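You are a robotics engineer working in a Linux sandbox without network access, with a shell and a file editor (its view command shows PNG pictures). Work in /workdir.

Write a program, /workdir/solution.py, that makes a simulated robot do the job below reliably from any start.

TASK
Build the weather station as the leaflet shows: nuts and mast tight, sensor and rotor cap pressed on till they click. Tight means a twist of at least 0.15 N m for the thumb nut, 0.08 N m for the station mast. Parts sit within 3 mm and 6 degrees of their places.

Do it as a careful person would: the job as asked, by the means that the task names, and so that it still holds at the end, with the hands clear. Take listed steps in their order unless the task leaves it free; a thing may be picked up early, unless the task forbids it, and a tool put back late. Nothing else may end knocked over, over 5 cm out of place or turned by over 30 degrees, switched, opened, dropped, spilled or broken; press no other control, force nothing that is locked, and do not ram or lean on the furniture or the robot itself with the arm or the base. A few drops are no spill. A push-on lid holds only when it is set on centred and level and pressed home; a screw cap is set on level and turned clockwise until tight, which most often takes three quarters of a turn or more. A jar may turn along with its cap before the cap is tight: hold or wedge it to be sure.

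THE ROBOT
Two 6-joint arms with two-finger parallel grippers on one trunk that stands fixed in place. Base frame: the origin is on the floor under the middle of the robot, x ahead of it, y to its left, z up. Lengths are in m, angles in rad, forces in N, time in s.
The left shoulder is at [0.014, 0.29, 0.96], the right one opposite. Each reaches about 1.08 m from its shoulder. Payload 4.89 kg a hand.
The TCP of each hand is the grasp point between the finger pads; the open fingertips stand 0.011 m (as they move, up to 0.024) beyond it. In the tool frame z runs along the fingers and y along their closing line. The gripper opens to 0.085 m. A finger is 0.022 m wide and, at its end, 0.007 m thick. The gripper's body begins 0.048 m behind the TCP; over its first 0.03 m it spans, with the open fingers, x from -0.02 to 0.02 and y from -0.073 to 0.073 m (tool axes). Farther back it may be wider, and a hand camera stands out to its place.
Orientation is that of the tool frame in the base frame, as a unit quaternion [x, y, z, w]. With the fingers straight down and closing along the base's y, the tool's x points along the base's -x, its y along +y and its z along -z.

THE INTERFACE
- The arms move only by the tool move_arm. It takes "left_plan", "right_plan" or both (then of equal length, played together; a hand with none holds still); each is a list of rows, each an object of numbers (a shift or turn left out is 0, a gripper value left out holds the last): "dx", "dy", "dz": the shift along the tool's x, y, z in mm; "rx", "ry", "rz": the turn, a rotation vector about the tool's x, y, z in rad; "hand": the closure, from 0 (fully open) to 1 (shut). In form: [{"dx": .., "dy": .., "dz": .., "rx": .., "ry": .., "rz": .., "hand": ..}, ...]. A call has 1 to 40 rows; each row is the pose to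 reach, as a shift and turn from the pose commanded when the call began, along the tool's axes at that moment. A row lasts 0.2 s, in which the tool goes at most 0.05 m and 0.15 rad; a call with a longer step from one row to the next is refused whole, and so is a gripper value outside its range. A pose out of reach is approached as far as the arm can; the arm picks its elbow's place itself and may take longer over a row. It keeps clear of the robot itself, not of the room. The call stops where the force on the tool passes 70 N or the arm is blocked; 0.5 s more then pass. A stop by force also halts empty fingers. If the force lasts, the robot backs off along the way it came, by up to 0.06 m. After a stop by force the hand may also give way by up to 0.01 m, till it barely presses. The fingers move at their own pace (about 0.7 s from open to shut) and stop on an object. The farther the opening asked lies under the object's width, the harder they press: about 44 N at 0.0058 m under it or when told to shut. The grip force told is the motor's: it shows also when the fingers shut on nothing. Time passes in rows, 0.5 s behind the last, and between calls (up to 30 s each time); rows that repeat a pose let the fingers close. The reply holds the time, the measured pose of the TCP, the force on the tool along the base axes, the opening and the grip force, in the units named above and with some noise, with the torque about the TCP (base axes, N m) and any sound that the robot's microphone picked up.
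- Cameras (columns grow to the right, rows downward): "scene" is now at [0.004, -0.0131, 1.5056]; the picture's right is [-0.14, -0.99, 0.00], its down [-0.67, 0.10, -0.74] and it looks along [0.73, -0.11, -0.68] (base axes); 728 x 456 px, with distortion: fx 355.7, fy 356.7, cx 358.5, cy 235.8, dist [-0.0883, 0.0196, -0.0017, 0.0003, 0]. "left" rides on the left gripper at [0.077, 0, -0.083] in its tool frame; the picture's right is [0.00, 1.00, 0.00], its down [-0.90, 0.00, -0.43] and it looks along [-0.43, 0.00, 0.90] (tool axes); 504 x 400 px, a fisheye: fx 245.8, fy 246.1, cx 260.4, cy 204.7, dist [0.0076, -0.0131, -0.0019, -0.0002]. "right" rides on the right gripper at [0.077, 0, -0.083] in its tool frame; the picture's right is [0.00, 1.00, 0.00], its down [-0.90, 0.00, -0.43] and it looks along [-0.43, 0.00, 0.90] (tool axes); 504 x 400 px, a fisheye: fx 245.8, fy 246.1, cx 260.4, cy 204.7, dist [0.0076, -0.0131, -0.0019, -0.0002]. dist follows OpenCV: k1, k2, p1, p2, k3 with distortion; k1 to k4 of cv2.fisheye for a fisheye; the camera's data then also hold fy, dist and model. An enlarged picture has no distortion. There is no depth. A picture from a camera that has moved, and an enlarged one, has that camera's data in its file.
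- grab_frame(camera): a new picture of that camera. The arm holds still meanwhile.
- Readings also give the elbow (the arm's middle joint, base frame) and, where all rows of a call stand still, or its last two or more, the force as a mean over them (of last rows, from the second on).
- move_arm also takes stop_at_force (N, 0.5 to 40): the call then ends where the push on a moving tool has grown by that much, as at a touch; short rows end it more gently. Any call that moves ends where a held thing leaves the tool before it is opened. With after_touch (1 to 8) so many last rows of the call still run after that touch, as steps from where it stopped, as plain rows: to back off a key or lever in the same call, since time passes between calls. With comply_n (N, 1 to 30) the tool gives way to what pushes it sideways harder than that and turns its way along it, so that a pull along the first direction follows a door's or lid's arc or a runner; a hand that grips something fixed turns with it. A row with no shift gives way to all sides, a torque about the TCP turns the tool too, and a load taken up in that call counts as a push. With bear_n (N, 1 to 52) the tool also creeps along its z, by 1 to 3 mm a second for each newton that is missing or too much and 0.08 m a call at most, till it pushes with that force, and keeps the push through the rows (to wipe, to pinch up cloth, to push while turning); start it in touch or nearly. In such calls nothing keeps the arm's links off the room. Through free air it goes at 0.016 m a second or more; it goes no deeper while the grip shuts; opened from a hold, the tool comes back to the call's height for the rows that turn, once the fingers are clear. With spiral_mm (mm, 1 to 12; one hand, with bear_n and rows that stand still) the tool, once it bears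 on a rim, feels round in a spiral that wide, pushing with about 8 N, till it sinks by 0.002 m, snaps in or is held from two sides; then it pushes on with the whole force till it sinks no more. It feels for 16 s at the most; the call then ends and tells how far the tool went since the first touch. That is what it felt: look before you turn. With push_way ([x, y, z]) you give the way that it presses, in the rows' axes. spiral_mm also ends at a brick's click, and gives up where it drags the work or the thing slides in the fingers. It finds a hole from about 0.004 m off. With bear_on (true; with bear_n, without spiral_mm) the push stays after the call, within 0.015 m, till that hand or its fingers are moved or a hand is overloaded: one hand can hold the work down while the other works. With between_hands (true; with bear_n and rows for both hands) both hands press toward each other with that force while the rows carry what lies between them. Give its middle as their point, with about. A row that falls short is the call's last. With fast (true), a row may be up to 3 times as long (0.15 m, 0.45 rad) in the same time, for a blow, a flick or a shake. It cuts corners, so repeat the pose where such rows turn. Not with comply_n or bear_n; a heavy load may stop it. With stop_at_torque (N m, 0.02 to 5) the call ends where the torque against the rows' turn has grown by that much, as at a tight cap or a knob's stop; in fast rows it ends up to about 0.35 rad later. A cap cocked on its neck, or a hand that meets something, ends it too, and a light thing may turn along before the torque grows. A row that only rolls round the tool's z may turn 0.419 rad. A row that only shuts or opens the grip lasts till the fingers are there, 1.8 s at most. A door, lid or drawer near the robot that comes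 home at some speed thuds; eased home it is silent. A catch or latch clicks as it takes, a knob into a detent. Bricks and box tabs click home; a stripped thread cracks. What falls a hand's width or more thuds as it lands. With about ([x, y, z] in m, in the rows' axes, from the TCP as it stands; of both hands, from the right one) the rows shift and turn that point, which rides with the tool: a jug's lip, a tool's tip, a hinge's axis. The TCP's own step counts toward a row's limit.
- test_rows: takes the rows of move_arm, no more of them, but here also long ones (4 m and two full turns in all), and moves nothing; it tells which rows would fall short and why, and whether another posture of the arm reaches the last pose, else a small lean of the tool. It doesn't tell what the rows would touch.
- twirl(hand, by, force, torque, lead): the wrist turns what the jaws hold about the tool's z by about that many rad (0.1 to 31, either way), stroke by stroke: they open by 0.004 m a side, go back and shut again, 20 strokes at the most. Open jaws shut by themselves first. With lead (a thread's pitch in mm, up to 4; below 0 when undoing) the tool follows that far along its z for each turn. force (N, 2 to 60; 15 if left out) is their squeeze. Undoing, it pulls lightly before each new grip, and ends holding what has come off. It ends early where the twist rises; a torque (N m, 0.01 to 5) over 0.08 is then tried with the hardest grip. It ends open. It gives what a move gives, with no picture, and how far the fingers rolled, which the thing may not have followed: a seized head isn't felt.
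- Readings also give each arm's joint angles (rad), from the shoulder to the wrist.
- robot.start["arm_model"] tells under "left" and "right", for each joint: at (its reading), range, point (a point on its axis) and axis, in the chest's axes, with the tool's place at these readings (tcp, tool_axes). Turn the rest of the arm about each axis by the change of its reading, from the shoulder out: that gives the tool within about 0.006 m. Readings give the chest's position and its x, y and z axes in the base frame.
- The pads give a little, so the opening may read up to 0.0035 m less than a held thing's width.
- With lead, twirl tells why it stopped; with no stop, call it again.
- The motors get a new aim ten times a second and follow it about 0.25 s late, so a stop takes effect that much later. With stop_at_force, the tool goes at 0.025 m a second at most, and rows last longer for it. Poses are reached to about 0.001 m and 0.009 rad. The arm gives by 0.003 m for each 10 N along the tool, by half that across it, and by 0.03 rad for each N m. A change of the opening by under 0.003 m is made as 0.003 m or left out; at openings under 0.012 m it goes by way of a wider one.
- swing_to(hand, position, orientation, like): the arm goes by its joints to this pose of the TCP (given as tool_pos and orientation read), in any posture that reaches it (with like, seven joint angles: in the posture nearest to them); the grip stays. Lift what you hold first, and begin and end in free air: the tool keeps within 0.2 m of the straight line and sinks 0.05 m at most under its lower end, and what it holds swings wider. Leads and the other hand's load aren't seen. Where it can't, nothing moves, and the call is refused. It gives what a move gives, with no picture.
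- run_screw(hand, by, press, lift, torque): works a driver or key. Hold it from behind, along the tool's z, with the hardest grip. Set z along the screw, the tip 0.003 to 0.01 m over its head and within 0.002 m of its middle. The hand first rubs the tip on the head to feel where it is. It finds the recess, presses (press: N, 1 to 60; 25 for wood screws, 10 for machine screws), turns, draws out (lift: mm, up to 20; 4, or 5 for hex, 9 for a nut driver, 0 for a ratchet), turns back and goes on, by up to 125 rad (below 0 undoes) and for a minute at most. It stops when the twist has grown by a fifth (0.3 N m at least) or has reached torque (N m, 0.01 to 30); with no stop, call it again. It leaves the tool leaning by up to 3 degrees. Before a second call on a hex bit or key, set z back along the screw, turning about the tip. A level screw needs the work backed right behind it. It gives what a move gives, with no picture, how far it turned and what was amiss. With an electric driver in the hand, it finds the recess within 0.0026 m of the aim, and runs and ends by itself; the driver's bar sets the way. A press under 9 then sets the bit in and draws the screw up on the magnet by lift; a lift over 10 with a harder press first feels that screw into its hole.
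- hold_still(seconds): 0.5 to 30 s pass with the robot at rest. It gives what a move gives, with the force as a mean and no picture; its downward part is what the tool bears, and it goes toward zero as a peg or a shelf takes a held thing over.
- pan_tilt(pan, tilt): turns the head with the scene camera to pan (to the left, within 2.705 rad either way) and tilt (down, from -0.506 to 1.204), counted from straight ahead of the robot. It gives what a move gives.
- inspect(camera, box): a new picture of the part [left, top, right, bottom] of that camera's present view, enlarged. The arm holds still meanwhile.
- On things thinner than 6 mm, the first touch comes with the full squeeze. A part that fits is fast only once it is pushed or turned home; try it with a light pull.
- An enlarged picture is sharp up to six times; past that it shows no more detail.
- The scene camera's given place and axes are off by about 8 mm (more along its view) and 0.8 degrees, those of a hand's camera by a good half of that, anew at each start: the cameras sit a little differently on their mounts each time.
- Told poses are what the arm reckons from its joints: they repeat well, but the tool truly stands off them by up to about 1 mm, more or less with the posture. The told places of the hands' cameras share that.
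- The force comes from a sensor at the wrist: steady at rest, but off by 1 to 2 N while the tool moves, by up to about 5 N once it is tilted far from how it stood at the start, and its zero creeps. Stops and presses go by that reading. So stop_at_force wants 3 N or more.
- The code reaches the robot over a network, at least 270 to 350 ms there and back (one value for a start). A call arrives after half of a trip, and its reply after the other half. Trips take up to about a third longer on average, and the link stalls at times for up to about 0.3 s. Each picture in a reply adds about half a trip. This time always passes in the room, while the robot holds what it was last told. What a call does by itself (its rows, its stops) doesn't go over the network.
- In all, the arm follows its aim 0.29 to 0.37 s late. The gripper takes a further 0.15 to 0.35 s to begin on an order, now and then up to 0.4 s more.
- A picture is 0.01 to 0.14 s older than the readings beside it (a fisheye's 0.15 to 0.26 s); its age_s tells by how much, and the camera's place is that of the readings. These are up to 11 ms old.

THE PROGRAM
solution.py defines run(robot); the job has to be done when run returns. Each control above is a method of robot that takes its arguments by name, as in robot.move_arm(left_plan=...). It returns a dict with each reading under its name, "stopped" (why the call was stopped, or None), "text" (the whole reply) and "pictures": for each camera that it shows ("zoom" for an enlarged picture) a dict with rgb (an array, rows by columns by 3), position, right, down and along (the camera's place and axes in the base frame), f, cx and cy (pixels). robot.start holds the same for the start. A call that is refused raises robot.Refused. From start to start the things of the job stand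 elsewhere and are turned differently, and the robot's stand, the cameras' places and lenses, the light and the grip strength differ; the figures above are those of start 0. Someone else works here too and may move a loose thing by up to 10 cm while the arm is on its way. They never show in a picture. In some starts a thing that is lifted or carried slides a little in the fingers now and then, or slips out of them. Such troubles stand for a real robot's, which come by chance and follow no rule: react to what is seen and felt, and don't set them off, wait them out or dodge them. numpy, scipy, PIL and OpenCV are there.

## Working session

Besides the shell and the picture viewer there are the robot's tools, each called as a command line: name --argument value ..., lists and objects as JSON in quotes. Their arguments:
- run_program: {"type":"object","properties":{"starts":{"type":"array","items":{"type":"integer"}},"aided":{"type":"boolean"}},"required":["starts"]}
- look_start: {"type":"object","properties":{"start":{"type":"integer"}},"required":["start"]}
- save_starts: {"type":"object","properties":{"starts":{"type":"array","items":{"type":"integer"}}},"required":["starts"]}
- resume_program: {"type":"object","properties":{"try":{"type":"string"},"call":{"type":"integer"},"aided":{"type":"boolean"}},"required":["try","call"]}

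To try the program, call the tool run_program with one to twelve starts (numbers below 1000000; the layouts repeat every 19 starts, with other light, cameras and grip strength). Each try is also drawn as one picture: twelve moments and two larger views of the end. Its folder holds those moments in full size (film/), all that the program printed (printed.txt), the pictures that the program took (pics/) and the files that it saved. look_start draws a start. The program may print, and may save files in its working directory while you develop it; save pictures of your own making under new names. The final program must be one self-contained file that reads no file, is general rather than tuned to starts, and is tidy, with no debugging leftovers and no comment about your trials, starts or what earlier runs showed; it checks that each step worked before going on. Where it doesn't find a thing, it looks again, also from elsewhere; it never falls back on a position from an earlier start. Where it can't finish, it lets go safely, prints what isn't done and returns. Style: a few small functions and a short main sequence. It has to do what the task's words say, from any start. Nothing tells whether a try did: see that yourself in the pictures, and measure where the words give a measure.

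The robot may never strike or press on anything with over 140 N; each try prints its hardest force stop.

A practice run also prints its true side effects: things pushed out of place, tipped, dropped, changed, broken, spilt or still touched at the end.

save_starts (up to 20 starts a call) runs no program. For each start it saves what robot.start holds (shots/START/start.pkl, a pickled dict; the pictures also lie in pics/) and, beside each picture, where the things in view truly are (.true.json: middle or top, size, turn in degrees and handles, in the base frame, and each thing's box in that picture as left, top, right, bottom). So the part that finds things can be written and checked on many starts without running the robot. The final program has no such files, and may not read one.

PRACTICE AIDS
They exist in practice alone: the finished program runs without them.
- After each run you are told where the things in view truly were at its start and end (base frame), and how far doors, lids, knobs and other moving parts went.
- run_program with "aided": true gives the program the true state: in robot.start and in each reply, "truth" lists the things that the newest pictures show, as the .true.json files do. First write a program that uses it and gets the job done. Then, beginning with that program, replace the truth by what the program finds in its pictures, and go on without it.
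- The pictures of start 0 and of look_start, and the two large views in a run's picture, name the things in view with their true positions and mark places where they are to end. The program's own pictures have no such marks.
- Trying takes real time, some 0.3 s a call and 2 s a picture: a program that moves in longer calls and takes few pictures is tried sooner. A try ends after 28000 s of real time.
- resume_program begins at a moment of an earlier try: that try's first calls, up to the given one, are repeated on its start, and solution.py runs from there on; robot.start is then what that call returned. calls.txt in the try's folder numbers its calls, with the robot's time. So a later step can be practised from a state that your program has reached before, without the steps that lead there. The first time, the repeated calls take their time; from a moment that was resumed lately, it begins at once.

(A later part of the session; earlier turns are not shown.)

```bash
cd /workdir && cat src/e_*.py src/f_*.py
```

```text
# ---------------------------------------------------------------- the arms

UPPER, FORE, OFFSET, WRIST, HAND = 425., 392., 134., 100., 242.
MOUNT = pose((77, 0, -83), (0, -.4435, 0)) @ spin(pi / 2)
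WIDEST, FAR = 85., 15.


class Mishap(Exception):
    """A step went wrong, and may be tried again."""


class Unfinished(Exception):
    """The job cannot be finished."""


def fingertip(opening):
    """How far the fingertips stand beyond the TCP."""
    return np.interp(opening, (12, 25, 40, 60, 85), (24.4, 24, 22.7, 19.1, 11))


def balls(r, xs, ys, zs):
    return np.pad(box(xs, ys, zs), ((0, 0), (0, 1)), constant_values=r)


def hand_spheres(width, play=0.):
    """Rows of x, y, z and radius that fill a hand which stands open by that play over a width."""
    y, tip = (width + play) / 2, fingertip(width)
    finger = np.vstack([
        balls(0, (-11, 11), (y, y + 7), [tip]),
        balls(3.5, (-7.5, 0, 7.5), [y + 3.5], (tip - 3.5, tip - 9)),
        balls(6.5, (-4.5, 4.5), [y + 6.5], (tip - 17, tip - 29)),
        balls(12, (-7, 7), [y + 12], [tip - 48]), balls(12, (-7, 7), [y + 23], [tip - 58]),
        balls(19, [0], [30 + .7 * y], [-58]), balls(19, [0], [46 + .3 * y], [-80])])
    return np.vstack([
        finger, finger * (1, -1, 1, 1), balls(10, (-9.5, 0, 9.5), (-12, 0, 12), [-57]),
        balls(20, [0], [0], [-75]), balls(38, [0], [0], (-116, -150, -185)),
        balls(24, (-42, 55, 87), (-8, 8), [-102])])


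def hand_things(T, opening):
    fingers = T @ spin(np.array([0, pi])) @ pose((0, opening / 2, fingertip(opening)))
    return [Thing('finger', fingers[0]), Thing('finger', fingers[1]), Thing('palm', T)]


def clearance(points, radii, things, floor=TABLE):
    """For each row of spheres: how far it stays from the things and the floor, up to FAR."""
    P, r = points.reshape(-1, 3), np.broadcast_to(radii, points.shape[:-1]).ravel()
    gap, low = P[:, 2] - r - floor, np.arange(len(P))
    for top, thing in sorted([(t.corners[:, 2].max(), t) for t in things], key=lambda e: -e[0]):
        low = low[P[low, 2] - r[low] < top + FAR]
        near = low[norm(P[low] - thing.middle, axis=1) - r[low] < thing.shape.radius + FAR]
        if len(near):
            gap[near] = np.minimum(gap[near], thing.distance(P[near]) - r[near])
    return gap.reshape(points.shape[:-1]).min(-1, initial=FAR)


class Arm:
    """One arm. Its grasp is the tool's pose in the frame of the thing that it holds."""

    def __init__(self, robot, name, scene):
        self.robot, self.name, self.scene, self.other = robot, name, scene, None
        self.side = 1 if name == 'left' else -1
        self.base = np.array([60., 420 * self.side, 960])
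        self.home = down((450, 560 * self.side, 1100), .3 * self.side)
        self.camera, self.lens = Camera(), robot.start['pictures'][name]
        self.held, self.grasp, self.hold, self.heard = None, None, 0., ''
        self.note(robot.start)

    def joints(self, T):
        """Base, shoulder, elbow, pitch, swing and roll; the elbow never quite straightens."""
        z = T[..., :3, 2]
        W = T[..., :3, 3] - HAND * z - self.base
        out = norm(W[..., :2], axis=-1).clip(OFFSET)
        base = np.arctan2(W[..., 1], W[..., 0]) + self.side * np.arcsin(OFFSET / out)
        radial = np.stack([np.cos(base), np.sin(base), 0 * base], -1)
        across = np.cross(UP, radial)
        link = unit(np.cross(z, across))
        a, h = ((W - WRIST * link) * radial).sum(-1), (W - WRIST * link)[..., 2]
        elbow = np.arccos(((a * a + h * h - UPPER ** 2 - FORE ** 2) / 2 / UPPER / FORE).clip(-1, .976))
        shoulder = np.arctan2(h, a) + np.arctan2(FORE * np.sin(elbow), UPPER + FORE * np.cos(elbow))
        pitch = np.arctan2(link[..., 2], (link * radial).sum(-1))
        roll = np.arctan2(-(link * T[..., :3, 1]).sum(-1), -(link * T[..., :3, 0]).sum(-1))
        return np.stack([base, shoulder, elbow, pitch, np.arcsin((z * across).sum(-1)), roll], -1)

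    def links(self, Q):
        """For rows of joint angles: the tool's poses, and points along the wrist and forearm."""
        base, shoulder, elbow, pitch, swing, roll = Q.T
        plane = pose(self.base) @ spin(base)
        upper, fore = (length * np.c_[np.cos(a), 0 * a, np.sin(a)]
                       for length, a in ((UPPER, shoulder), (FORE, shoulder - elbow)))
        inner = plane @ pose(upper + fore - OFFSET * self.side * LEFT, np.outer(-pitch, LEFT))
        outer = inner @ pose(WRIST * AHEAD, np.outer(swing, AHEAD)) @ pose(turn=pi * LEFT)
        forearm = carried(plane, np.stack([upper + fore, upper + .7 * fore], 1))
        points = np.concatenate([forearm, inner[:, None, :3, 3], outer[:, None, :3, 3]], 1)
        return outer @ pose(HAND * UP, np.outer(-roll, UP)), points

    def reaches(self, T):
        elbow, pitch, swing, roll = np.moveaxis(self.joints(T)[..., 2:], -1, 0)
        return ((.26 < elbow) & (elbow < 2.5) & (-1 < pitch) & (pitch < 1.5) & (abs(swing) < 1.1)
                & (abs(roll) < 2.8))

    def gaps(self, T, spheres, things, floor=TABLE):
        """For each pose, how far the arm and the spheres on its tool stay from the things."""
        points = np.concatenate([carried(T, spheres[:, :3]), self.links(self.joints(T))[1]], 1)
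        return clearance(points, np.r_[spheres[:, 3], 58, 50, 58, 58], things, floor)

    def spheres(self, opening=None):
        """The hand, and what it holds."""
        if not self.held:
            return hand_spheres(self.width, max((opening or 0) - self.width, 0))
        points = self.held.shape.points
        points = carried(inv(self.grasp), points[::len(points) // 150 + 1])
        return np.vstack([hand_spheres(self.width), np.c_[points, np.ones(len(points))]])

    def obstacles(self):
        other = self.other
        return self.scene.things() + hand_things(other.T, other.width) + [other.held] * bool(other.held)

    def way(self, knots):
        """Poses through the knots by the joints, three to a row of a move."""
        Q = self.joints(knots)

        def at(shares):
            return self.links(np.stack([np.interp(shares, range(len(Q)), q) for q in Q.T], 1))[0]
        shares = np.linspace(0, len(Q) - 1, 40)
        T = at(shares)
        D = inv(T[:-1]) @ T[1:]
        rows = np.r_[0, np.cumsum(np.maximum(norm(D[:, :3, 3], axis=1) / 40,
                                             norm(turn_of(D), axis=1) / .125))]
        return at(np.interp(np.linspace(0, rows[-1], 3 * int(rows[-1] + .99) + 1), rows, shares))

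    def route(self, goal, spheres):
        """Up, across at the least height that is free, and down."""
        things, ends = self.obstacles(), np.array([self.T, goal])
        least = np.minimum(self.gaps(ends, spheres, things), 10) - 4
        for height in np.arange(ends[:, 2, 3].min(), 1350, 25):
            up, over = (lifted(T, np.linspace(0, max(height - T[2, 3], 0), 8)) for T in ends)
            across = self.way(np.array([up[-1], over[-1]]))
            if self.gaps(across, spheres, things, TABLE + 30).min() > 12:
                legs = self.way(up), self.way(over[::-1])
                if all(self.gaps(leg, spheres, things).min() > gap for leg, gap in zip(legs, least)):
                    return np.concatenate([legs[0][3::3], across[3::3], legs[1][3::3], [goal] * 2])
        raise Mishap('no free way')

    def note(self, reply):
        turn = Rotation.from_quat(reply[self.name + '_orientation']).as_rotvec()
        self.T = pose(1000 * np.array(reply[self.name + '_tool_pos']), turn)
        self.width = 1000 * reply[self.name + '_width']
        self.heard += str(reply.get('heard') or '')
        if self.held:
            self.held.T = self.T @ inv(self.grasp)
            if self.width < self.hold - max(2.5, .2 * self.hold) or 'left the' in str(reply['stopped']):
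                lost, self.held = self.held, None
                self.scene.upset.add(lost.kind)
                self.scene.last_seen[lost.kind] = lost.middle
                raise Mishap(f'the {lost.kind} slipped out')

    def call(self, control, **arguments):
        try:
            reply = getattr(self.robot, control)(**arguments)
        except self.robot.Refused as refusal:
            raise Mishap(str(refusal))
        self.note(reply)
        return reply

    def move(self, poses, opening=None, **options):
        """Plays the poses. Gives why the arm stopped short, if it did."""
        size = 40 if options else 24
        for start in range(0, len(poses), size):
            D = inv(self.T) @ np.array(poses[start:start + size])
            rows = [dict(zip(('dx', 'dy', 'dz', 'rx', 'ry', 'rz'), row))
                    for row in np.c_[D[:, :3, 3], turn_of(D)].tolist()]
            if opening is not None:
                rows[0]['hand'] = float(np.clip(1 - opening / WIDEST, 0, 1))
            if why := self.call('move_arm', **{self.name + '_plan': rows}, **options)['stopped']:
                return why

    def go(self, goal, opening=None):
        """Moves round what is in the way. The other arm makes room, unless it offers something."""
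        other = self.other
        if goal is not self.home and not other.held and norm(other.T - other.home) > 20:
            other.go(other.home)
        if why := self.move(self.route(goal, self.spheres(opening)), opening):
            raise Mishap(why)

    def line(self, goal, step=15.):
        D = inv(self.T) @ goal
        count = int(max(norm(D[:3, 3]) / step, norm(turn_of(D)) / .08)) + 1
        if why := self.move(between(self.T, goal, (np.arange(1, count + 3) / count).clip(0, 1))):
            raise Mishap(why)

    def touch(self, goal, slow=(0,), force=5.):
        """Goes straight to the goal or till it touches, creeping near these distances from it.

        Gives how far it stayed short.
        """
        whole = norm(goal[:3, 3] - self.T[:3, 3]) + 1e-6
        left = [whole]
        while left[-1] > 0:
            left.append(max(left[-1] - np.clip(abs(np.subtract(slow, left[-1])).min() - 3, 1, 5), 0))
        self.move(between(self.T, goal, 1 - np.array(left[1:]) / whole), stop_at_force=force)
        return norm(goal[:3, 3] - self.T[:3, 3])

    def open(self, opening):
        self.held = None
        self.move([self.T], opening)

    def grip(self, thing, width):
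        self.move([self.T], 0)
        if not -4 < self.width - width < 3:
            self.open(width + 10)
            raise Mishap(f'the {thing.kind} was not between the fingers')
        self.held, self.grasp, self.hold = thing, inv(thing.T) @ self.T, self.width

    def look(self, place, half):
        """An enlarged picture of what lies within that distance of a place."""
        centre = point(inv(self.T @ MOUNT), place)
        right = unit(np.cross(LEFT, centre))
        P = centre + half * box((-1, 0, 1), (-1, 0, 1), [0]) @ [right, np.cross(unit(centre), right), UP]
        angles = np.arctan2(norm(P[:, :2], axis=1, keepdims=True), P[:, 2:]) * unit(P[:, :2])
        pixels = self.lens['f'] * angles + (self.lens['cx'], self.lens['cy'])
        pixels = pixels.clip(0, self.lens['rgb'].shape[1::-1]).round().astype(int)
        reply = self.call('inspect', camera=self.name, box=np.r_[pixels.min(0), pixels.max(0)].tolist())
        near = hand_things(self.T, self.width)[:2]
        if self.other.held:
            near += hand_things(self.other.T, self.other.width)
        if self.held:
            near.append(Thing(self.held.kind, self.held.T))
        return View(reply['pictures']['zoom'], self.camera, near)

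    def view(self, place, distance, half, slant=0., like=None):
        """Goes where the camera sees the place from that distance, at about that slant, and looks.

        The hand is turned about as it is in the pose like, if one is given.
        """
        spheres = self.spheres()
        x, z = (spheres[spheres[:, 2] > -20] - np.r_[MOUNT[:3, 3], 0]).T[[0, 2]]
        aside = min(.2, np.arctan2(-x, z).min() - half / distance + .1 * (not self.held))
        turns, slants = box(np.arange(-pi, pi, pi / 12), np.arange(-.3, 1.1, .1), [0]).T[:2]
        T = down(yaw=turns, tilt=slants - aside)
        eye = MOUNT[:3, 3] + distance * np.array([-np.sin(aside), 0, np.cos(aside)])
        T[:, :3, 3] = place - T[:, :3, :3] @ eye
        cost = 4 * abs(slants - slant) + .15 * abs(self.joints(T) - self.joints(self.T))[:, 5]
        if like is not None:
            cost += norm(T[:, :3, 1] - like[:3, 1], axis=1)
        fine = np.flatnonzero(self.reaches(T))
        fine = fine[self.gaps(T[fine], spheres, self.scene.things(), TABLE + 30) > 13]
        if not len(fine):
            raise Mishap('no view of that place')
        self.go(T[fine[cost[fine].argmin()]])
        return self.look(place, half)


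# ---------------------------------------------------------------- planning

def site(centre, width, cost=0., turn=UPRIGHT):
    """A place to grip: the fingers close on that centre along the turned y axis."""
    return pose(centre) @ turn, width, cost


SITES = dict(
    foot=[site((0, 0, 48.5), 42.3)],
    sensor=[site((0, 0, 17), 16)],
    spacer=[site((0, 0, 7.5), 15), site((0, 0, 11.5), 15, .6)],
    louvre=[site((x, 0, 4.3), 53.9, abs(x) / 25) for x in (0, -20, 20, -42, 42)],
    nut=[site((0, 0, 8), 26)],
    mast=[site((0, 0, 74), 5.6), site((0, 0, 38), 20, 1)],
    vane=[*[site((0, 0, 8), 19.8, abs(a), spin(a)) for a in (0, -.5, .5)],
          site((0, 0, 9), 17.5, 1, ROLLED), site((-24, 0, 9), 6.4, 1, ROLLED)],
    collar=[site((0, 0, 8), 17.8), site((0, 0, 12.5), 17.8, .6)],
    hub=[site((0, 0, 7.5), 49.6, 0, spin(a)) for a in np.arange(8) * pi / 12],
    cup=[site((3.5, 0, 4), 11), site((43, -1.3, 4), 32, .5, ROLLED),
         *[site((43, 1, 4), 32, 2 * abs(a), pose(turn=a * LEFT) @ ROLLED) for a in (0, -.6, .6)]],
    cap=[site((0, 0, 4.8), 25.6)])
SITES['roof'] = SITES['louvre']
# Where on the pad that centre may lie: how far to its side, and how far behind its tip.
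PADS = (0, 2.5), (0, 5), (0, 8), (0, 12), (0, 17), (-7, 4), (7, 4)
PLAY, REACH = 10., 835.


@functools.cache
def grasps(kind):
    """The ways to hold a thing: the tool's poses in its frame, their widths and their costs."""
    found = []
    tilts = pose(turn=np.outer(np.arange(0, 2 * pi, pi / 12), LEFT))[:, None]
    for (frame, width, cost), (x, depth) in itertools.product(SITES[kind], PADS):
        G = frame @ tilts @ spin(np.array([0, pi][:1 + (TURNS[kind] < 3)]))
        G = (G @ pose((x, 0, depth - fingertip(width)))).reshape(-1, 4, 4)
        spheres = hand_spheres(width, PLAY)
        gap = clearance(carried(G, spheres[:, :3]), spheres[:, 3], [Thing(kind, UPRIGHT)], -1e3)
        found += [(g, width, cost + 5 / depth + abs(x) / 14) for g in G[gap > 2]]
    return tuple(map(np.array, zip(*found)))


def efforts(arm, T, widths, things, steepest, play=PLAY, rise=35., askew=.28):
    """What it costs to come down to tool poses, a row of them to each width; inf where none can."""
    lean, slope = lean_of(T), abs(T[..., 2, 1])
    fine = (lean < steepest) & (slope < askew)
    fine[fine] = arm.reaches(T[fine]) & arm.reaches(lifted(T[fine], rise))
    cost = np.where(fine, 2 * lean + 4 * slope, np.inf)
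    cost[fine] += .05 * arm.joints(T[fine])[:, 5] ** 2
    for width, height in itertools.product(set(widths), (0, 7, rise)):
        chosen = np.isfinite(cost) & (widths == width)[:, None]
        if chosen.any():
            gap = arm.gaps(lifted(T[chosen], height), hand_spheres(width, play), things)
            cost[chosen] += np.where(gap > .4, 1 / gap.clip(.4, 7), np.inf)
    return cost


class Options:
    """For each way to hold a thing that has one of these poses: the best tool pose and its cost."""

    def __init__(self, arm, kind, poses, things, steepest, wanted=True, **limits):
        G, self.widths, own = grasps(kind)
        wanted = np.broadcast_to(wanted, len(G))
        T, cost = poses @ G[:, None], np.full((len(G), len(poses)), np.inf)
        cost[wanted] = efforts(arm, T[wanted], self.widths[wanted], things, steepest, **limits)
        self.arm, self.G, self.cost = arm, G, cost.min(1) + own / 2
        self.T, self.possible = T[np.arange(len(G)), cost.argmin(1)], np.isfinite(self.cost)


def pick_options(arm, thing):
    return Options(arm, thing.kind, alike(thing.kind, thing.T), arm.scene.things(but=thing), 1.1)


def best_pair(picks, places):
    """Of options to pick and to place, arm by arm: the best pick, its place, and which grasp."""
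    totals = [pick.cost + place.cost for pick, place in zip(picks, places)]
    k = np.argmin([total.min() for total in totals])
    return (picks[k], places[k], totals[k].argmin()) if np.isfinite(totals[k].min()) else None


def stretch(arms, places):
    """How far places lie beyond what all of these arms reach from above."""
    return np.max([norm(places[..., :2] - arm.base[:2], axis=-1) - REACH for arm in arms], 0).clip(0)


def free_spots(arms, thing, count):
    """Places on the table with room for the thing, clear of the station, within easy reach."""
    scene = arms[0].scene
    places = box(np.arange(560, 1000, 15), np.arange(-600, 600, 15), [TABLE])
    room = np.min([other.distance(places + 5 * UP) for other in scene.things(but=thing)]
                  + [scene.inland(places) - 20, norm((places - scene.site)[:, :2], axis=1) - 115], 0)
    cost = ((thing.shape.radius + 35 - room).clip(0) / 10 + stretch(arms, places) / 50
            + norm(places - thing.middle, axis=1) / 500)
    cost[room < thing.shape.radius * .8 + 8] += 100
    spots = []
    for _ in range(count):
        spots.append(places[cost.argmin()])
        cost[norm(places - spots[-1], axis=1) < 50] = np.inf
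    return spots


def plan_relay(arms, thing, picks, users):
    """How to set a thing down on a free spot that its users reach, upright if that can be done."""
    kind, things = thing.kind, arms[0].scene.things(but=thing)
    for spot, rest in itertools.product(free_spots(users, thing, 3), RESTS[kind]):
        poses = np.array([resting(kind, rest, yaw, spot + 5 * UP).T
                          for yaw in np.arange(0, 2 * pi, pi / 6)])
        if TURNS[kind] > 2 and rest is LYING:
            poses = np.concatenate([poses, poses @ spin(pi)])
        places = [Options(pick.arm, kind, poses, things, 1.1, pick.possible) for pick in picks]
        if plan := best_pair(picks, places):
            return plan


def plan_handover(arms, thing, pick, place):
    """Two grasps that leave each other room, and where in the air the hands can meet with them."""
    pairs, G, widths = [], pick.G, pick.widths
    for j in [j for j in np.argsort(place.cost)[:8] if place.possible[j]]:
        taker = hand_things(G[j], widths[j] + PLAY)
        for width in set(widths[pick.possible]):
            givers = np.flatnonzero(pick.possible & (widths == width))
            spheres = hand_spheres(width, PLAY)
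            gaps = clearance(carried(G[givers], spheres[:, :3]), spheres[:, 3], taker, -1e3)
            pairs += [(pick.cost[i] + place.cost[j] + 30 / gap, i, j)
                      for i, gap in zip(givers, gaps) if gap > 4]
    spots = np.array(free_spots(arms, thing, 8)) + 80 * UP
    for _, i, j in sorted(pairs)[:20]:
        mean, apart = unit(G[i, :3, 2] + G[j, :3, 2]), unit(G[j, :3, 2] - G[i, :3, 2])
        upright = np.eye(4)
        upright[:3, :3] = np.cross(apart, -mean), apart, -mean
        turns = spin(np.array([-.5, 0, .5]) + pi * (pick.arm.side < 0))[:, None]
        poses = (pose(spots) @ turns @ upright @ pose(-thing.shape.middle)).reshape(-1, 4, 4)
        cost = sum(efforts(arm, (poses @ G[k])[None], widths[[k]], arm.scene.things(but=thing), 1.3,
                           rise=50, askew=1)[0] for arm, k in ((pick.arm, i), (place.arm, j)))
        if np.isfinite(cost.min()):
            return i, j, poses[cost.argmin()]


def plan_site(arms, foot):
    """A pose for the foot that both arms reach from above, and the parts that lie there."""
    scene = arms[0].scene
    if stretch(arms, foot.middle) == 0:
        return foot.T, []
    x, y, turn = box(np.arange(640, 880, 12), np.arange(-240, 240, 12), np.arange(-6, 6) * pi / 12).T
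    poses = pose(np.c_[x, y, 0 * x + TABLE]) @ spin(turn + turn_of(foot.T)[2])
    rims = carried(poses, box(np.linspace(-80, 80, 5), np.linspace(-60, 60, 4), [5]))
    free = (scene.inland(rims).min(1) > 12) & (clearance(rims, 0, scene.fixtures, 0) > 12)
    poses, parts = poses[free], [thing for thing in scene.loose if thing is not foot]
    if not len(poses):
        return foot.T, []
    gaps = np.array([(abs(carried(inv(poses), part.corners[::len(part.corners) // 30 + 1])[..., :2])
                      - (80, 60)).max(2).min(1) for part in parts])
    cost = ((gaps < 18).sum(0) + ((30 - gaps) / 60).clip(0, .2).sum(0) + abs(turn[free]) / 3
            + stretch(arms, poses[:, :3, 3]) / 8 + norm(poses[:, :3, 3] - foot.middle, axis=1) / 300)
    best = cost.argmin()
    return poses[best], [part for part, gap in zip(parts, gaps[:, best]) if gap < 18]
```

```bash
cd /workdir && cat src/g_*.py src/h_*.py
```

```text
# ---------------------------------------------------------------- looking round

def nearest(arms, place):
    return min(arms, key=lambda arm: norm(arm.base - place))


def observe(arms, place, distance=300., half=125., slant=0., like=None):
    """Looks at a place and brings the scene up to date with what shows there."""
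    arm = nearest(arms, place)
    view = arm.view(place, distance, half, slant, like)
    arm.scene.forget(view)
    arm.scene.discover(view)
    return view


def calibrate(arm):
    """Learns how the camera sits on the hand, from views of a large part from all round."""
    large = [thing for thing in arm.scene.loose if thing.kind in ('foot', 'louvre', 'roof')]
    for thing in 2 * sorted(large, key=lambda thing: norm(thing.middle - arm.base))[:2]:
        others, arm.camera.error = arm.scene.things(but=thing), np.eye(4)
        views = [arm.view(thing.middle, distance + thing.shape.radius, thing.shape.radius + 20,
                          slant, down(yaw=yaw + .3 * arm.side))
                 for distance, slant, yaw in ((330, 0, -1.6), (130, .5, -2.4), (130, .5, -.8),
                                              (130, .5, .8), (130, .5, 2.4), (330, 0, 1.6))]
        guides = [guide(thing, view, unexplained(view, others), others) for view in views]
        fit(thing, views, others, (8, 8, 3, .03, .03, .08), reaches=(4, 6, 4, 3, 3, 3),
            guides=guides, camera=arm.camera)
        if min(agreement(thing, [view], others)[0] for view in views) > .4:
            return
    raise Unfinished(f'the {arm.name} camera could not be calibrated')


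def survey(arms):
    """Finds the table, the boards and the parts on it."""
    scene = arms[0].scene

    def pictures(places, distance, half):
        return [nearest(arms, place).view(place, distance, half) for place in places]

    def chart(views):
        scene.chart(views)
        for colour, view in itertools.product(('green', 'blue', 'white'), views[:3]):
            scene.discover(view, [colour])
    wide = pictures(box([850], (200, -150, -500), [TABLE]), 560, 270)
    chart(wide)
    tiles = []
    for arm, ys in zip(arms[::-1], ((-720, -460, -200), (60, 320))):
        calibrate(arm)
        tiles += pictures([np.array([x, y, TABLE]) for k, y in enumerate(ys)
                           for x in (700, 960)[::(-1) ** k]], 420, 165)
    chart(wide + tiles)
    for view in tiles:
        scene.discover(view)


def examine(arms, thing):
    """Looks closely at where a thing was seen. Gives what is there now, and the views of it."""
    scene, place = arms[0].scene, thing.middle
    top = observe(arms, place)
    there = [t for t in scene.loose if t.kind == thing.kind and norm(t.middle - place) < 130]
    if not there:
        return None, []
    thing, arm = min(there, key=lambda t: norm(t.middle - place)), nearest(arms, place)
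    radius, slant = thing.shape.radius, np.arccos(unit(top.eye - thing.middle)[2]) + .5
    views = [top, arm.view(thing.middle, 160 + radius, radius + 25, slant, arm.T)]
    return scene.locate(thing, views), views


def search(arms, kind):
    """Looks over the table bit by bit, and yields before each look."""
    scene = arms[0].scene
    focus = scene.last_seen.get(kind, np.array([800., -150, TABLE]))
    for shift, slant, yaw in ((0, 0, 0), (100, .45, 1.5), (50, .45, -1.5)):
        places = box(np.arange(680, 1200, 200) - shift / 2, np.arange(-900, 700, 200) + shift, [TABLE])
        for place in sorted(places[scene.inland(places) > 0], key=lambda p: norm(p - focus)):
            yield
            with contextlib.suppress(Mishap):
                observe(arms, place, 380, 150, slant, down(yaw=yaw) if slant else None)
        scene.upset.add(kind)
    yield


def find(arms, kind):
    """A loose part of that kind, with close views of it; one that lies on the station comes first."""
    scene = arms[0].scene

    def urgency(thing):
        away = 0 if scene.site is None else norm((thing.middle - scene.site)[:2])
        return min(thing.credit, .9) - away / 2000 + (away < 75)
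    for _ in search(arms, kind):
        for thing in sorted([t for t in scene.loose if t.kind == kind], key=urgency, reverse=True):
            if thing in scene.loose:
                scene.last_seen[kind] = thing.middle
                found, views = examine(arms, thing)
                if found and found.kind == kind:
                    return found, views
    raise Unfinished(f'no {kind} is to be found')


# ---------------------------------------------------------------- handling parts

def take(pick, k, thing, views):
    """Grips the thing in the k-th way, after a last look from just above it, and lifts it."""
    arm, scene, width = pick.arm, pick.arm.scene, pick.widths[k]
    grasp = inv(thing.T) @ pick.T[k]
    arm.go(lifted(pick.T[k], 35), width + PLAY)
    view = arm.look(thing.middle, thing.shape.radius + 25)
    scene.forget(view)
    if thing not in scene.loose:
        raise Mishap(f'the {thing.kind} is no longer there')
    views = [old for old in views if old.camera is arm.camera] + [view]
    settle(thing, views, scene.things(), (1, 1, 1, .001, .001, .01))
    arm.line(lifted(thing.T @ grasp, 25))
    if arm.touch(thing.T @ grasp) > 3:
        raise Mishap(f'the fingers met something beside the {thing.kind}')
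    scene.loose.remove(thing)
    arm.grip(thing, width)
    arm.line(lifted(arm.T, 25), 10)


def check_grasp(arm, *spreads):
    """Looks at how the held part sits between the fingers. Gives that picture."""
    view = arm.look(arm.held.middle - 8 * UP, max(arm.held.shape.radius + 12, 42))
    part = view.near[-1]
    spreads = spreads or ((.15, .5, 2.5, .004, .015, .02), (2, .5, 3, .01, .15, .03))
    if settle(part, [view], [], *spreads, frame=arm.T @ pose(15 * UP)) > .25:
        arm.grasp, arm.held.T = inv(part.T) @ arm.T, part.T
    return view


def let_go(arm, rise=35.):
    arm.open(min(arm.width + 8, WIDEST))
    arm.line(lifted(arm.T, rise))


def set_down(arm, T):
    """Sets the held thing on the table at about that pose of its own."""
    thing = arm.held
    arm.go(lifted(T @ arm.grasp, 30))
    check_grasp(arm)
    goal = T @ arm.grasp
    arm.line(lifted(goal, 15))
    arm.touch(lifted(goal, -9), slow=(3, 6))
    arm.scene.loose.append(thing)
    let_go(arm)


def relay(arms, thing, views, users):
    """Moves a part to where it is easier to take; if it is hemmed in, its nearest neighbour."""
    picks = [pick_options(arm, thing) for arm in arms]
    if not any(pick.possible.any() for pick in picks):
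        neighbours = [t for t in arms[0].scene.loose if t is not thing and t.kind != 'foot']
        thing, views = examine(arms, min(neighbours, key=lambda t: t.distance(thing.corners).min()))
        picks = [pick_options(arm, thing) for arm in arms if thing]
    if not thing or not (plan := plan_relay(arms, thing, picks, users)):
        raise Mishap('a part lies where it cannot be taken')
    pick, place, k = plan
    take(pick, k, thing, views)
    set_down(pick.arm, place.T[k] @ inv(place.G[k]))


def hand_over(giver, taker, meeting, grasp, width):
    thing = giver.held
    giver.go(meeting @ giver.grasp)
    check_grasp(giver, (.3, .3, .5, .02, .05, .02), (2, .5, 3, .1, .2, .1))
    taker.go(thing.T @ grasp @ pose(-40 * UP), width + PLAY)
    seen = Thing(thing.kind, thing.T)
    view = taker.look(thing.middle, thing.shape.radius + 15)
    if settle(seen, [view], [], (1, 1, 1, .02, .02, .02), (2, 2, 2, .1, .1, .1)) < .25:
        seen.T = thing.T
    taker.line(seen.T @ grasp @ pose(-25 * UP))
    try:
        if taker.touch(seen.T @ grasp) > 3:
            raise Mishap(f'the fingers missed the offered {thing.kind}')
        taker.grip(seen, width)
    except Mishap:
        taker.line(taker.T @ pose(-50 * UP))
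        raise
    seen.credit = thing.credit
    giver.open(giver.width + PLAY)
    giver.line(giver.T @ pose(-50 * UP))
    giver.go(giver.home)
    check_grasp(taker, (1.5, .5, 1.5, .004, .06, .004))


def put_aside(arm):
    """Sets down whatever the hand holds, so that it can be taken anew."""
    thing = arm.held
    for spot, rest in itertools.product(free_spots([arm], thing, 3), RESTS[thing.kind]):
        poses = np.array([resting(thing.kind, rest, yaw, spot + 5 * UP).T
                          for yaw in np.arange(0, 2 * pi, pi / 6)])
        poses = np.concatenate([alike(thing.kind, T) for T in poses])
        cost = efforts(arm, (poses @ arm.grasp)[None], np.array([arm.width]), arm.scene.things(), 1.1)
        if np.isfinite(cost.min()):
            return set_down(arm, poses[cost.argmin()])
    arm.go(down(spot + 100 * UP))
    arm.touch(lifted(arm.T, -100))
    arm.scene.upset.add(thing.kind)
    arm.scene.last_seen[thing.kind] = spot
    let_go(arm)


def persist(arms, action, *arguments, tries=8):
    """Does a step. After a mishap it frees the hands, looks at the station and tries again."""
    scene = arms[0].scene
    for attempt in range(tries):
        try:
            for arm in arms:
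                if arm.held:
                    put_aside(arm)
            if attempt and scene.station:
                place = scene.site + 50 * UP
                view = nearest(arms, place).view(place, 380, 190)
                scene.refind_station(view)
                scene.forget(view)
                scene.discover(view)
            return action(arms, *arguments)
        except Mishap as mishap:
            reason = str(mishap)
            print(f'Trying again: {reason}.')
    raise Unfinished(reason)


# ---------------------------------------------------------------- the job

# A part goes on its host at an offset. It first meets its pin so high over its seat, and stays
# proud by so much till it is pressed or screwed home, or slides down the rest by itself.
Step = collections.namedtuple('Step', 'kind host offset entry proud')


def on_rods(kind, height, proud=0.):
    return [Step(kind, 'foot', pose((x, 0, height)), 125 - height, proud) for x in (-ROD_X, ROD_X)]


STEPS = [
    Step('sensor', 'foot', pose(50 * UP), 8, 1.3),
    *on_rods('spacer', 50, 8), Step('louvre', 'foot', pose(55 * UP), 59, 0),
    *on_rods('spacer', 69), Step('louvre', 'foot', pose(74 * UP), 40, 0),
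    *on_rods('spacer', 88), Step('roof', 'foot', pose(93 * UP), 21, 0),
    *on_rods('nut', 107, 5.4),
    Step('mast', 'roof', pose(14 * UP), 12, 4),
    Step('vane', 'mast', pose(51.5 * UP), 69.5, 0),
    Step('collar', 'mast', pose(69 * UP), 52, 0),
    Step('hub', 'mast', pose(87 * UP), 34, 0),
    *[Step('cup', 'hub', third @ pose((SOCKET_X, 0, 15.6)), 13, 0) for third in THIRDS],
    Step('cap', 'hub', pose(26 * UP), 8, 1.5)]


def host_of(scene, step):
    return next(thing for thing in scene.station if thing.kind == step.host)


def seat_of(scene, step):
    return host_of(scene, step).T @ step.offset


def hover_of(step):
    """How high over its seat a part is clear of its pin."""
    return step.entry + (22 if step.kind in ('louvre', 'roof') else 12)


def seat_limits(step):
    """The poses in which the part is let go, and what the tool may do there."""
    steepest = .06 if step.kind in ('nut', 'mast') else .55
    return steepest, dict(play=8, rise=hover_of(step), askew=.06)


def seat_poses(scene, step):
    return alike(step.kind, lifted(seat_of(scene, step), step.proud * (step.kind == 'spacer')))


def label_side(foot, view):
    """The foot's pose with its lettering toward -y, as the leaflet shows it."""
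    green = view.colours()['green']
    strip = box(np.arange(-50, 50), np.arange(-54, -34), [14])

    def plain(T):
        return cv2.remap(green, np.float32(view.project(carried(T, strip)))[None], None, 0).mean()
    return min(alike('foot', foot.T), key=plain)


def stand_foot(arms):
    """Stands the foot where both hands reach it from above, and makes it the station."""
    scene = arms[0].scene
    for _ in range(4):
        foot, views = find(arms, 'foot')
        T, in_the_way = plan_site(arms, foot)
        scene.site = T[:3, 3]
        if norm(T - foot.T) < 25:
            break
        for thing in in_the_way:
            thing, views = examine(arms, thing)
            if thing:
                relay(arms, thing, views, [nearest(arms, thing.middle)])
        if not in_the_way:
            picks = [pick_options(arm, foot) for arm in arms]
            places = [Options(arm, 'foot', alike('foot', lifted(T, 5)), scene.things(but=foot), .5)
                      for arm in arms]
            if not (plan := best_pair(picks, places)):
                break
            take(plan[0], plan[2], foot, views)
            set_down(plan[0].arm, plan[1].T[plan[2]] @ inv(plan[1].G[plan[2]]))
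    else:
        foot, views = find(arms, 'foot')
    foot.T, scene.site = label_side(foot, views[0]), foot.T[:3, 3]
    scene.loose.remove(foot)
    scene.station.append(foot)


def bring(arms, step):
    """Gets the step's part into a hand that can set it on its seat. Gives that arm.

    Gives none if the part is found to sit there already.
    """
    scene, (steepest, limits) = arms[0].scene, seat_limits(step)
    for _ in range(4):
        thing, views = find(arms, step.kind)
        if norm(thing.middle - Thing(step.kind, seat_of(scene, step)).middle) < step.proud + 3:
            scene.loose.remove(thing)
            return None
        picks = [pick_options(arm, thing) for arm in arms]
        places = [Options(arm, step.kind, seat_poses(scene, step), scene.things(but=thing),
                          steepest, **limits) for arm in arms]
        if plan := best_pair(picks, places):
            take(plan[0], plan[2], thing, views)
            return plan[0].arm
        for pick, place in zip(picks, places[::-1]):
            if TURNS[step.kind] < 3 and (plan := plan_handover(arms, thing, pick, place)):
                give, keep, meeting = plan
                take(pick, give, thing, views)
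                hand_over(pick.arm, place.arm, meeting, place.G[keep], place.widths[keep])
                return place.arm
        users = [place.arm for place in places if place.possible.any()]
        relay(arms, thing, views, arms if step.kind == 'cup' else [nearest(users or arms, thing.middle)])
    raise Mishap(f'the {step.kind} could not be brought to its seat')


def seat_goal(arm, step, like):
    """The tool's pose that has the held part on its seat; one near the present one, if like."""
    T = seat_poses(arm.scene, step) @ arm.grasp
    steepest, limits = seat_limits(step)
    cost = efforts(arm, T[None], np.array([arm.width]), arm.scene.things(), steepest + .1, **limits)[0]
    cost += like * norm(turn_of(inv(arm.T) @ T), axis=1)
    if not np.isfinite(cost.min()):
        raise Mishap(f'the {step.kind} sits badly in the fingers')
    return T[cost.argmin()]


def lower(arm, step, goal):
    """Lowers the held part onto its pin, feeling round for the hole where it is stopped."""
    proud = step.proud * (step.kind != 'spacer')
    arm.line(lifted(goal, step.entry + 4))
    for _ in range(3):
        here = lifted(arm.T, goal[2, 3] - arm.T[2, 3])
        if arm.touch(lifted(here, proud - 3), slow=(3, step.entry - proud + 3)) < 5:
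            return True
        arm.move([arm.T] * 3, bear_n=9, spiral_mm=3, push_way=(-arm.T[2, :3]).tolist())
        if arm.T[2, 3] - goal[2, 3] < proud + 1:
            return True
    return False


def is_seated(arm, part):
    """Whether the part shows on its seat. Its pose is set to what the picture shows."""
    view, seat = arm.look(part.middle, part.shape.radius + 25), part.T
    share = settle(part, [view], arm.scene.station, (.3, .3, 2, .002, .002, .02))
    return share > .25 and norm(part.T[:3, 3] - seat[:3, 3]) < 3


def mount(arms, step):
    """Brings a part and sets it on its seat. Gives the arm that did so."""
    scene, host = arms[0].scene, host_of(arms[0].scene, step)
    arm = bring(arms, step)
    for attempt in range(3 if arm else 0):
        pin = lifted(seat_of(scene, step), step.entry)[:3, 3]
        top = arm.view(pin, 210, 65, 0, seat_goal(arm, step, .05))
        if scene.sight(host, [top]) < .3:
            raise Mishap(f'the {host.kind} is not where it was')
        arm.go(lifted(seat_goal(arm, step, .3), hover_of(step)))
        scene.sight(host, [top, check_grasp(arm)])
        arm.heard, before = '', arm.T
        if lower(arm, step, seat_goal(arm, step, 5)):
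            break
        arm.line(lifted(arm.T, before[2, 3] - arm.T[2, 3]), 8)
    else:
        if arm:
            raise Mishap(f'the {step.kind} does not go on')
    part = Thing(step.kind, lifted(seat_of(scene, step), step.proud * (step.kind != 'spacer')))
    if arm:
        part.T[:2, 3] = arm.held.T[:2, 3]
        let_go(arm, hover_of(step) + 25)
        if not is_seated(arm, part):
            scene.upset.add(step.kind)
            scene.last_seen[step.kind] = part.middle
            raise Mishap(f'the {step.kind} is not on its seat')
    scene.station.append(part)


def upright_grip(arms, part, centre, width, tilts=(0,), depth=5., sweep=(0,)):
    """The arm and tool pose best suited to grip a part of the station at that height on its axis."""
    turns, tilts = box(np.arange(0, 2 * pi, pi / 12), tilts, [0]).T[:2]
    T = down(point(part.T, centre * UP), turns, tilts) @ pose((depth - fingertip(width)) * UP)
    axis, found = pose(part.T[:3, 3]), []
    for arm in arms:
        cost = sum(efforts(arm, (axis @ spin(a) @ inv(axis) @ T)[None], np.array([width]),
                           arm.scene.things(but=part), .7, play=PLAY * (width > 0))[0] for a in sweep)
        cost += .1 * norm(turn_of(inv(arm.T) @ T), axis=1) + norm(arm.T[:3, 3] - part.middle) / 500
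        found.append((cost.min(), arm, T[cost.argmin()]))
    cost, arm, T = min(found, key=lambda entry: entry[0])
    if not np.isfinite(cost):
        raise Mishap(f'the {part.kind} is out of reach')
    return arm, T


def press_home(arms, part):
    """Presses on the part's top with shut fingers, harder and harder, till it clicks."""
    if not any('snap' in arm.heard for arm in arms):
        arm, T = upright_grip(arms, part, part.shape.corners[:, 2].max(), 0, depth=0)
        arm.go(lifted(T, 15), 0)
        arm.touch(lifted(T, -5), slow=(5,))
        for force in (15, 30, 50):
            if 'snap' not in arm.heard:
                arm.move([arm.T] * 8, bear_n=force)
        arm.line(lifted(T, 50))
        if 'snap' not in arm.heard:
            raise Mishap(f'the {part.kind} did not click')


def screw_down(arms, part):
    """Twirls the nut or the mast down its thread till the twist rises."""
    frame, width, _ = SITES[part.kind][0]
    arm, T = upright_grip(arms, part, frame[2, 3], width, depth=5 if part.kind == 'nut' else 12)
    arm.go(lifted(T, 20), width + PLAY)
    arm.touch(T)
    for _ in range(5):
        why = arm.call('twirl', hand=arm.name, by=20, lead=1, torque=.22)['stopped']
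        if why:
            break
    part.T = lifted(part.T, arm.T[2, 3] - T[2, 3])
    let_go(arm, 60)
    if not ('torque asked' in str(why) or part.kind == 'mast' and 'too hard' in str(why)):
        raise Mishap(f'the {part.kind} is not tight: {why}')


def tighten(arms, mast):
    """The spindle is too thin to pass on much twist, so the mast's body gets the last turn."""
    frame, width, _ = SITES['mast'][1]
    arm, T = upright_grip(arms, mast, frame[2, 3], width, (-.55, .55), 12, (0, -.3, -.6))
    arm.go(lifted(T, 20), width + PLAY)
    arm.touch(T)
    arm.move([arm.T], 0)
    axis = pose(mast.T[:3, 3])
    why = arm.move(axis @ spin(np.linspace(-.015, -.6, 40)) @ inv(axis) @ arm.T, stop_at_torque=.15)
    let_go(arm, 110)
    if 'torque' not in str(why):
        raise Mishap('the mast is not yet tight')


FINISH = dict(sensor=[press_home], nut=[screw_down], mast=[screw_down, tighten], cap=[press_home])


def run(robot):
    scene = Scene()
    arms = left, right = [Arm(robot, name, scene) for name in ('left', 'right')]
    left.other, right.other = right, left
    try:
        persist(arms, survey, tries=3)
        persist(arms, stand_foot)
        for step in STEPS:
            for arm in arms:
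                arm.heard = ''
            persist(arms, mount, step)
            for finish in FINISH.get(step.kind, ()):
                persist(arms, finish, scene.station[-1], tries=4)
            scene.station[-1].T[2, 3] = seat_of(scene, step)[2, 3]
        print('The weather station is built.')
    except Unfinished as reason:
        left_over = ', '.join(step.kind for step in STEPS[max(len(scene.station) - 1, 0):])
        print(f'Not finished: {reason}. Not yet put on: {left_over}.')
    for arm in arms:
        with contextlib.suppress(Mishap):
            if arm.held:
                put_aside(arm)
            arm.go(arm.home)
```

```bash
cd /workdir && cat lib.py data.py && ls runs && ls runs/015* | head -30 && cat explib.py | head -150
```

```text
import glob as _g
for _f in sorted(_g.glob('/workdir/src/[a-z]_*.py')): exec(compile(open(_f).read(),_f,'exec'))
def draw(view,things,others=None,sc=1,im=None,col=(0,255,0)):
    im=cv2.resize(np.uint8(view.rgb),None,fx=sc,fy=sc) if im is None else im
    for t in things:
        P,S=view.edges(t,things if others is None else others)
        for a,b in zip((view.project(carried(t.T,P-S*.3))+.5)*sc-.5,(view.project(carried(t.T,P+S*.3))+.5)*sc-.5):
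            cv2.line(im,tuple(np.round(a*16).astype(int)),tuple(np.round(b*16).astype(int)),col,1,cv2.LINE_AA,4)
    return im
def sheet(ims,f='/workdir/tmp/a.png',cols=4):
    ims=list(ims)+[ims[0]*0]*(-len(ims)%cols); cv2.imwrite(f,np.vstack([np.hstack(ims[k:k+cols]) for k in range(0,len(ims),cols)])[:,:,::-1])
PAL=dict(table=(70,50,40),wood=(200,150,90),grass=(60,110,20),green=(0,170,120),blue=(60,120,255),white=(255,255,255),grey=(170,0,200),yellow=(255,230,0),orange=(255,120,0),red=(255,0,0))
def classes(view):
    ev=view.colours(); return np.uint8(sum(np.maximum(ev[k],0)[...,None]*np.array(c) for k,c in PAL.items()))
import pickle,glob,cv2,numpy as np
RUNS=sorted(glob.glob('/workdir/runs/01[678]_start*/log.pkl'),key=lambda f:int(f.split('start')[1].split('/')[0])%19)
def survey(k):
    L=pickle.load(open(RUNS[k],'rb'))
    for e in L: e['pic']['rgb']=cv2.imdecode(e['pic']['rgb'],1)
    return L
def truth(L):
    out=[]
    for e in L:
        for t in e['truth']:
            if not any(t['name']==u['name'] and t['centre']==u['centre'] for u in out): out.append(t)
    return out
002_start0
003_start0
004_start1
004_start2
004_start3
004_start4
004_start5
004_start6
004_start7
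004_start8
004_start9
005_start0
005_start10
005_start11
005_start12
005_start13
005_start14
005_start15
005_start16
005_start17
005_start18
006_start0
007_start0
008_start0
009_start0
010_start19
010_start38
011_start19
012_start19
013_start19
014_start19
015_start19
016_start21
017_start20
017_start22
017_start23
017_start24
017_start25
017_start26
017_start27
017_start28
017_start29
017_start30
017_start31
017_start32
018_start33
018_start34
018_start35
018_start36
018_start37
018_start57
calls.txt
film
film.png
pics
printed.txt
solution.py
D=np.radians
def obj(x,y,z,yaw=0): return pose(np.array([x,y,z])/1000,(0,0,D(yaw)))
def lift(T,h): return pose([0,0,h])@T
def ok(side,T):
    q=ik(side,T); return np.isfinite(q).all() and abs(q[5])<2.9
def exact(A,T):
    for k in range(2): A.line(T)
def pick(A,T,w,hi=0.08):
    A.go(lift(A.T,max(0,0.93-A.T[2,3]))) if A.T[2,3]<0.92 else None
    H=T.copy(); H[2,3]=max(0.93,T[2,3]+0.03); H[:3,3]+=unit(np.r_[-T[:2,3]+[0.06,0.42*(1 if A.side=='left' else -1)],0])*0.04
    A.go(H,hand=1-w/0.085); A.go(lift(T,0.03)); exact(A,lift(T,0.02)); r=A.line(T,step=0.005,stop_at_force=6)
    if r['stopped']: print('pick stop',r['stopped'],A.T[:3,3]-T[:3,3])
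    A.grip(0); print('held',A.width,A.force,np.round((A.T[:3,3]-T[:3,3])*1000,1)); A.line(lift(T,hi),step=0.02)
def put(A,T,over,w,force=6,open_=True):
    H=A.T.copy(); H[2,3]=max(T[2,3]+over+0.03,0.93); A.line(H)
    A.go(lift(T,over+0.03)); exact(A,lift(T,over+0.004))
    r=A.line(lift(T,-0.003),step=0.004,stop_at_force=force); print('put',np.round((A.T[:3,3]-T[:3,3])*1000,1),A.force,sound(r))
    if open_: A.grip(w); A.line(lift(A.T,over+0.02),step=0.02)
    return r
def sound(r): return [l for l in r['text'].split('\n') if 'sound' in l.lower() or 'click' in l.lower()]
def both(A,O1,O2,z,yaws=(0,180)):
    for y in yaws:
        for y2 in (0,180):
            a=O1@down([0,0,z],D(y)); b=O2@down([0,0,z],D(y+y2))
            if ok(A.side,a) and ok(A.side,b) and abs(ik(A.side,a)[5])<1.9 and abs(ik(A.side,b)[5])<1.9: return a,b
    raise Exception('no grasp')
FOOT=obj(876.6,-193,740,4.2)
def on(x,z,yaw=0): return FOOT@obj(x,0,z,yaw)
def scene(robot,X,h=0.09):
    p=SC; d=np.array(X)-p['position']; u=np.array([d@p['right'],d@p['down']])/(d@p['along']); u=u*(1-0.0883*u@u)*p['f']+[p['cx'],p['cy']]; k=h*p['f']/np.linalg.norm(d)
    robot.inspect(camera='scene',box=[int(u[0]-1.6*k),int(u[1]-k),int(u[0]+1.6*k),int(u[1]+k)])
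import pickle
SC={'position': [0.0039, -0.007, 1.5041], 'right': [-0.0782, -0.9969, 0.0], 'down': [-0.6854, 0.0538, -0.7262], 'along': [0.724, -0.0568, -0.6875], 'f': 330.0, 'cx': 358.5, 'cy': 235.8}
def held(A): A.zoom((A.T@[0,0,0.02,1])[:3],0.045)
class Logged:
    def __init__(s,robot): s.r=robot; s.start=robot.start; s.Refused=robot.Refused; s.n=0
    def __getattr__(s,k):
        def f(**kw):
            r=getattr(s.r,k)(**kw); s.n+=1
            extra=[l for l in r['text'].split('\n') if not l.startswith(('t:','left_','right_','chest','head','left joints','right joints'))]
            if k!='inspect' and (extra or VERB): print(f"[{s.n} {k}] w={r.get('left_width')},{r.get('right_width')}",' | '.join(extra).replace('the force on the tool changed by as much as was asked; the commanded pose now lies on the row\'s line, as far along as the tool got','force')[:500])
            return r
        return f
VERB=False
def put2(A,O,G,top,w,off=(0,0)):
    # G: tool in the part's frame; top: height of the rod tips; descend until a touch
    T=pose([off[0]/1000,off[1]/1000,0])@O@G; over=top-O[2,3]
    H=A.T.copy(); H[2,3]=T[2,3]+over+0.02; A.line(H)
    A.go(lift(T,over+0.02)); exact(A,lift(T,over+0.004))
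    r=A.line(lift(T,-0.008),step=0.004,stop_at_force=6); print('put',np.round((A.T[:3,3]-T[:3,3])*1000,1),A.force,A.width)
    if A.T[2,3]-T[2,3]>0.008:
        held(A)
        r=A.rows([A.T]*3,bear_n=8,spiral_mm=4); print(np.round((A.T[:3,3]-T[:3,3])*1000,1),A.force)
        U=A.T.copy(); U[2,3]=T[2,3]-0.008; r=A.line(U,step=0.004,stop_at_force=8); print('put',np.round((A.T[:3,3]-T[:3,3])*1000,1),A.force,A.width)
    A.grip(w); A.line(lift(A.T,over+0.02),step=0.02)
    return A.T[2,3]-over-0.02-T[2,3]
```

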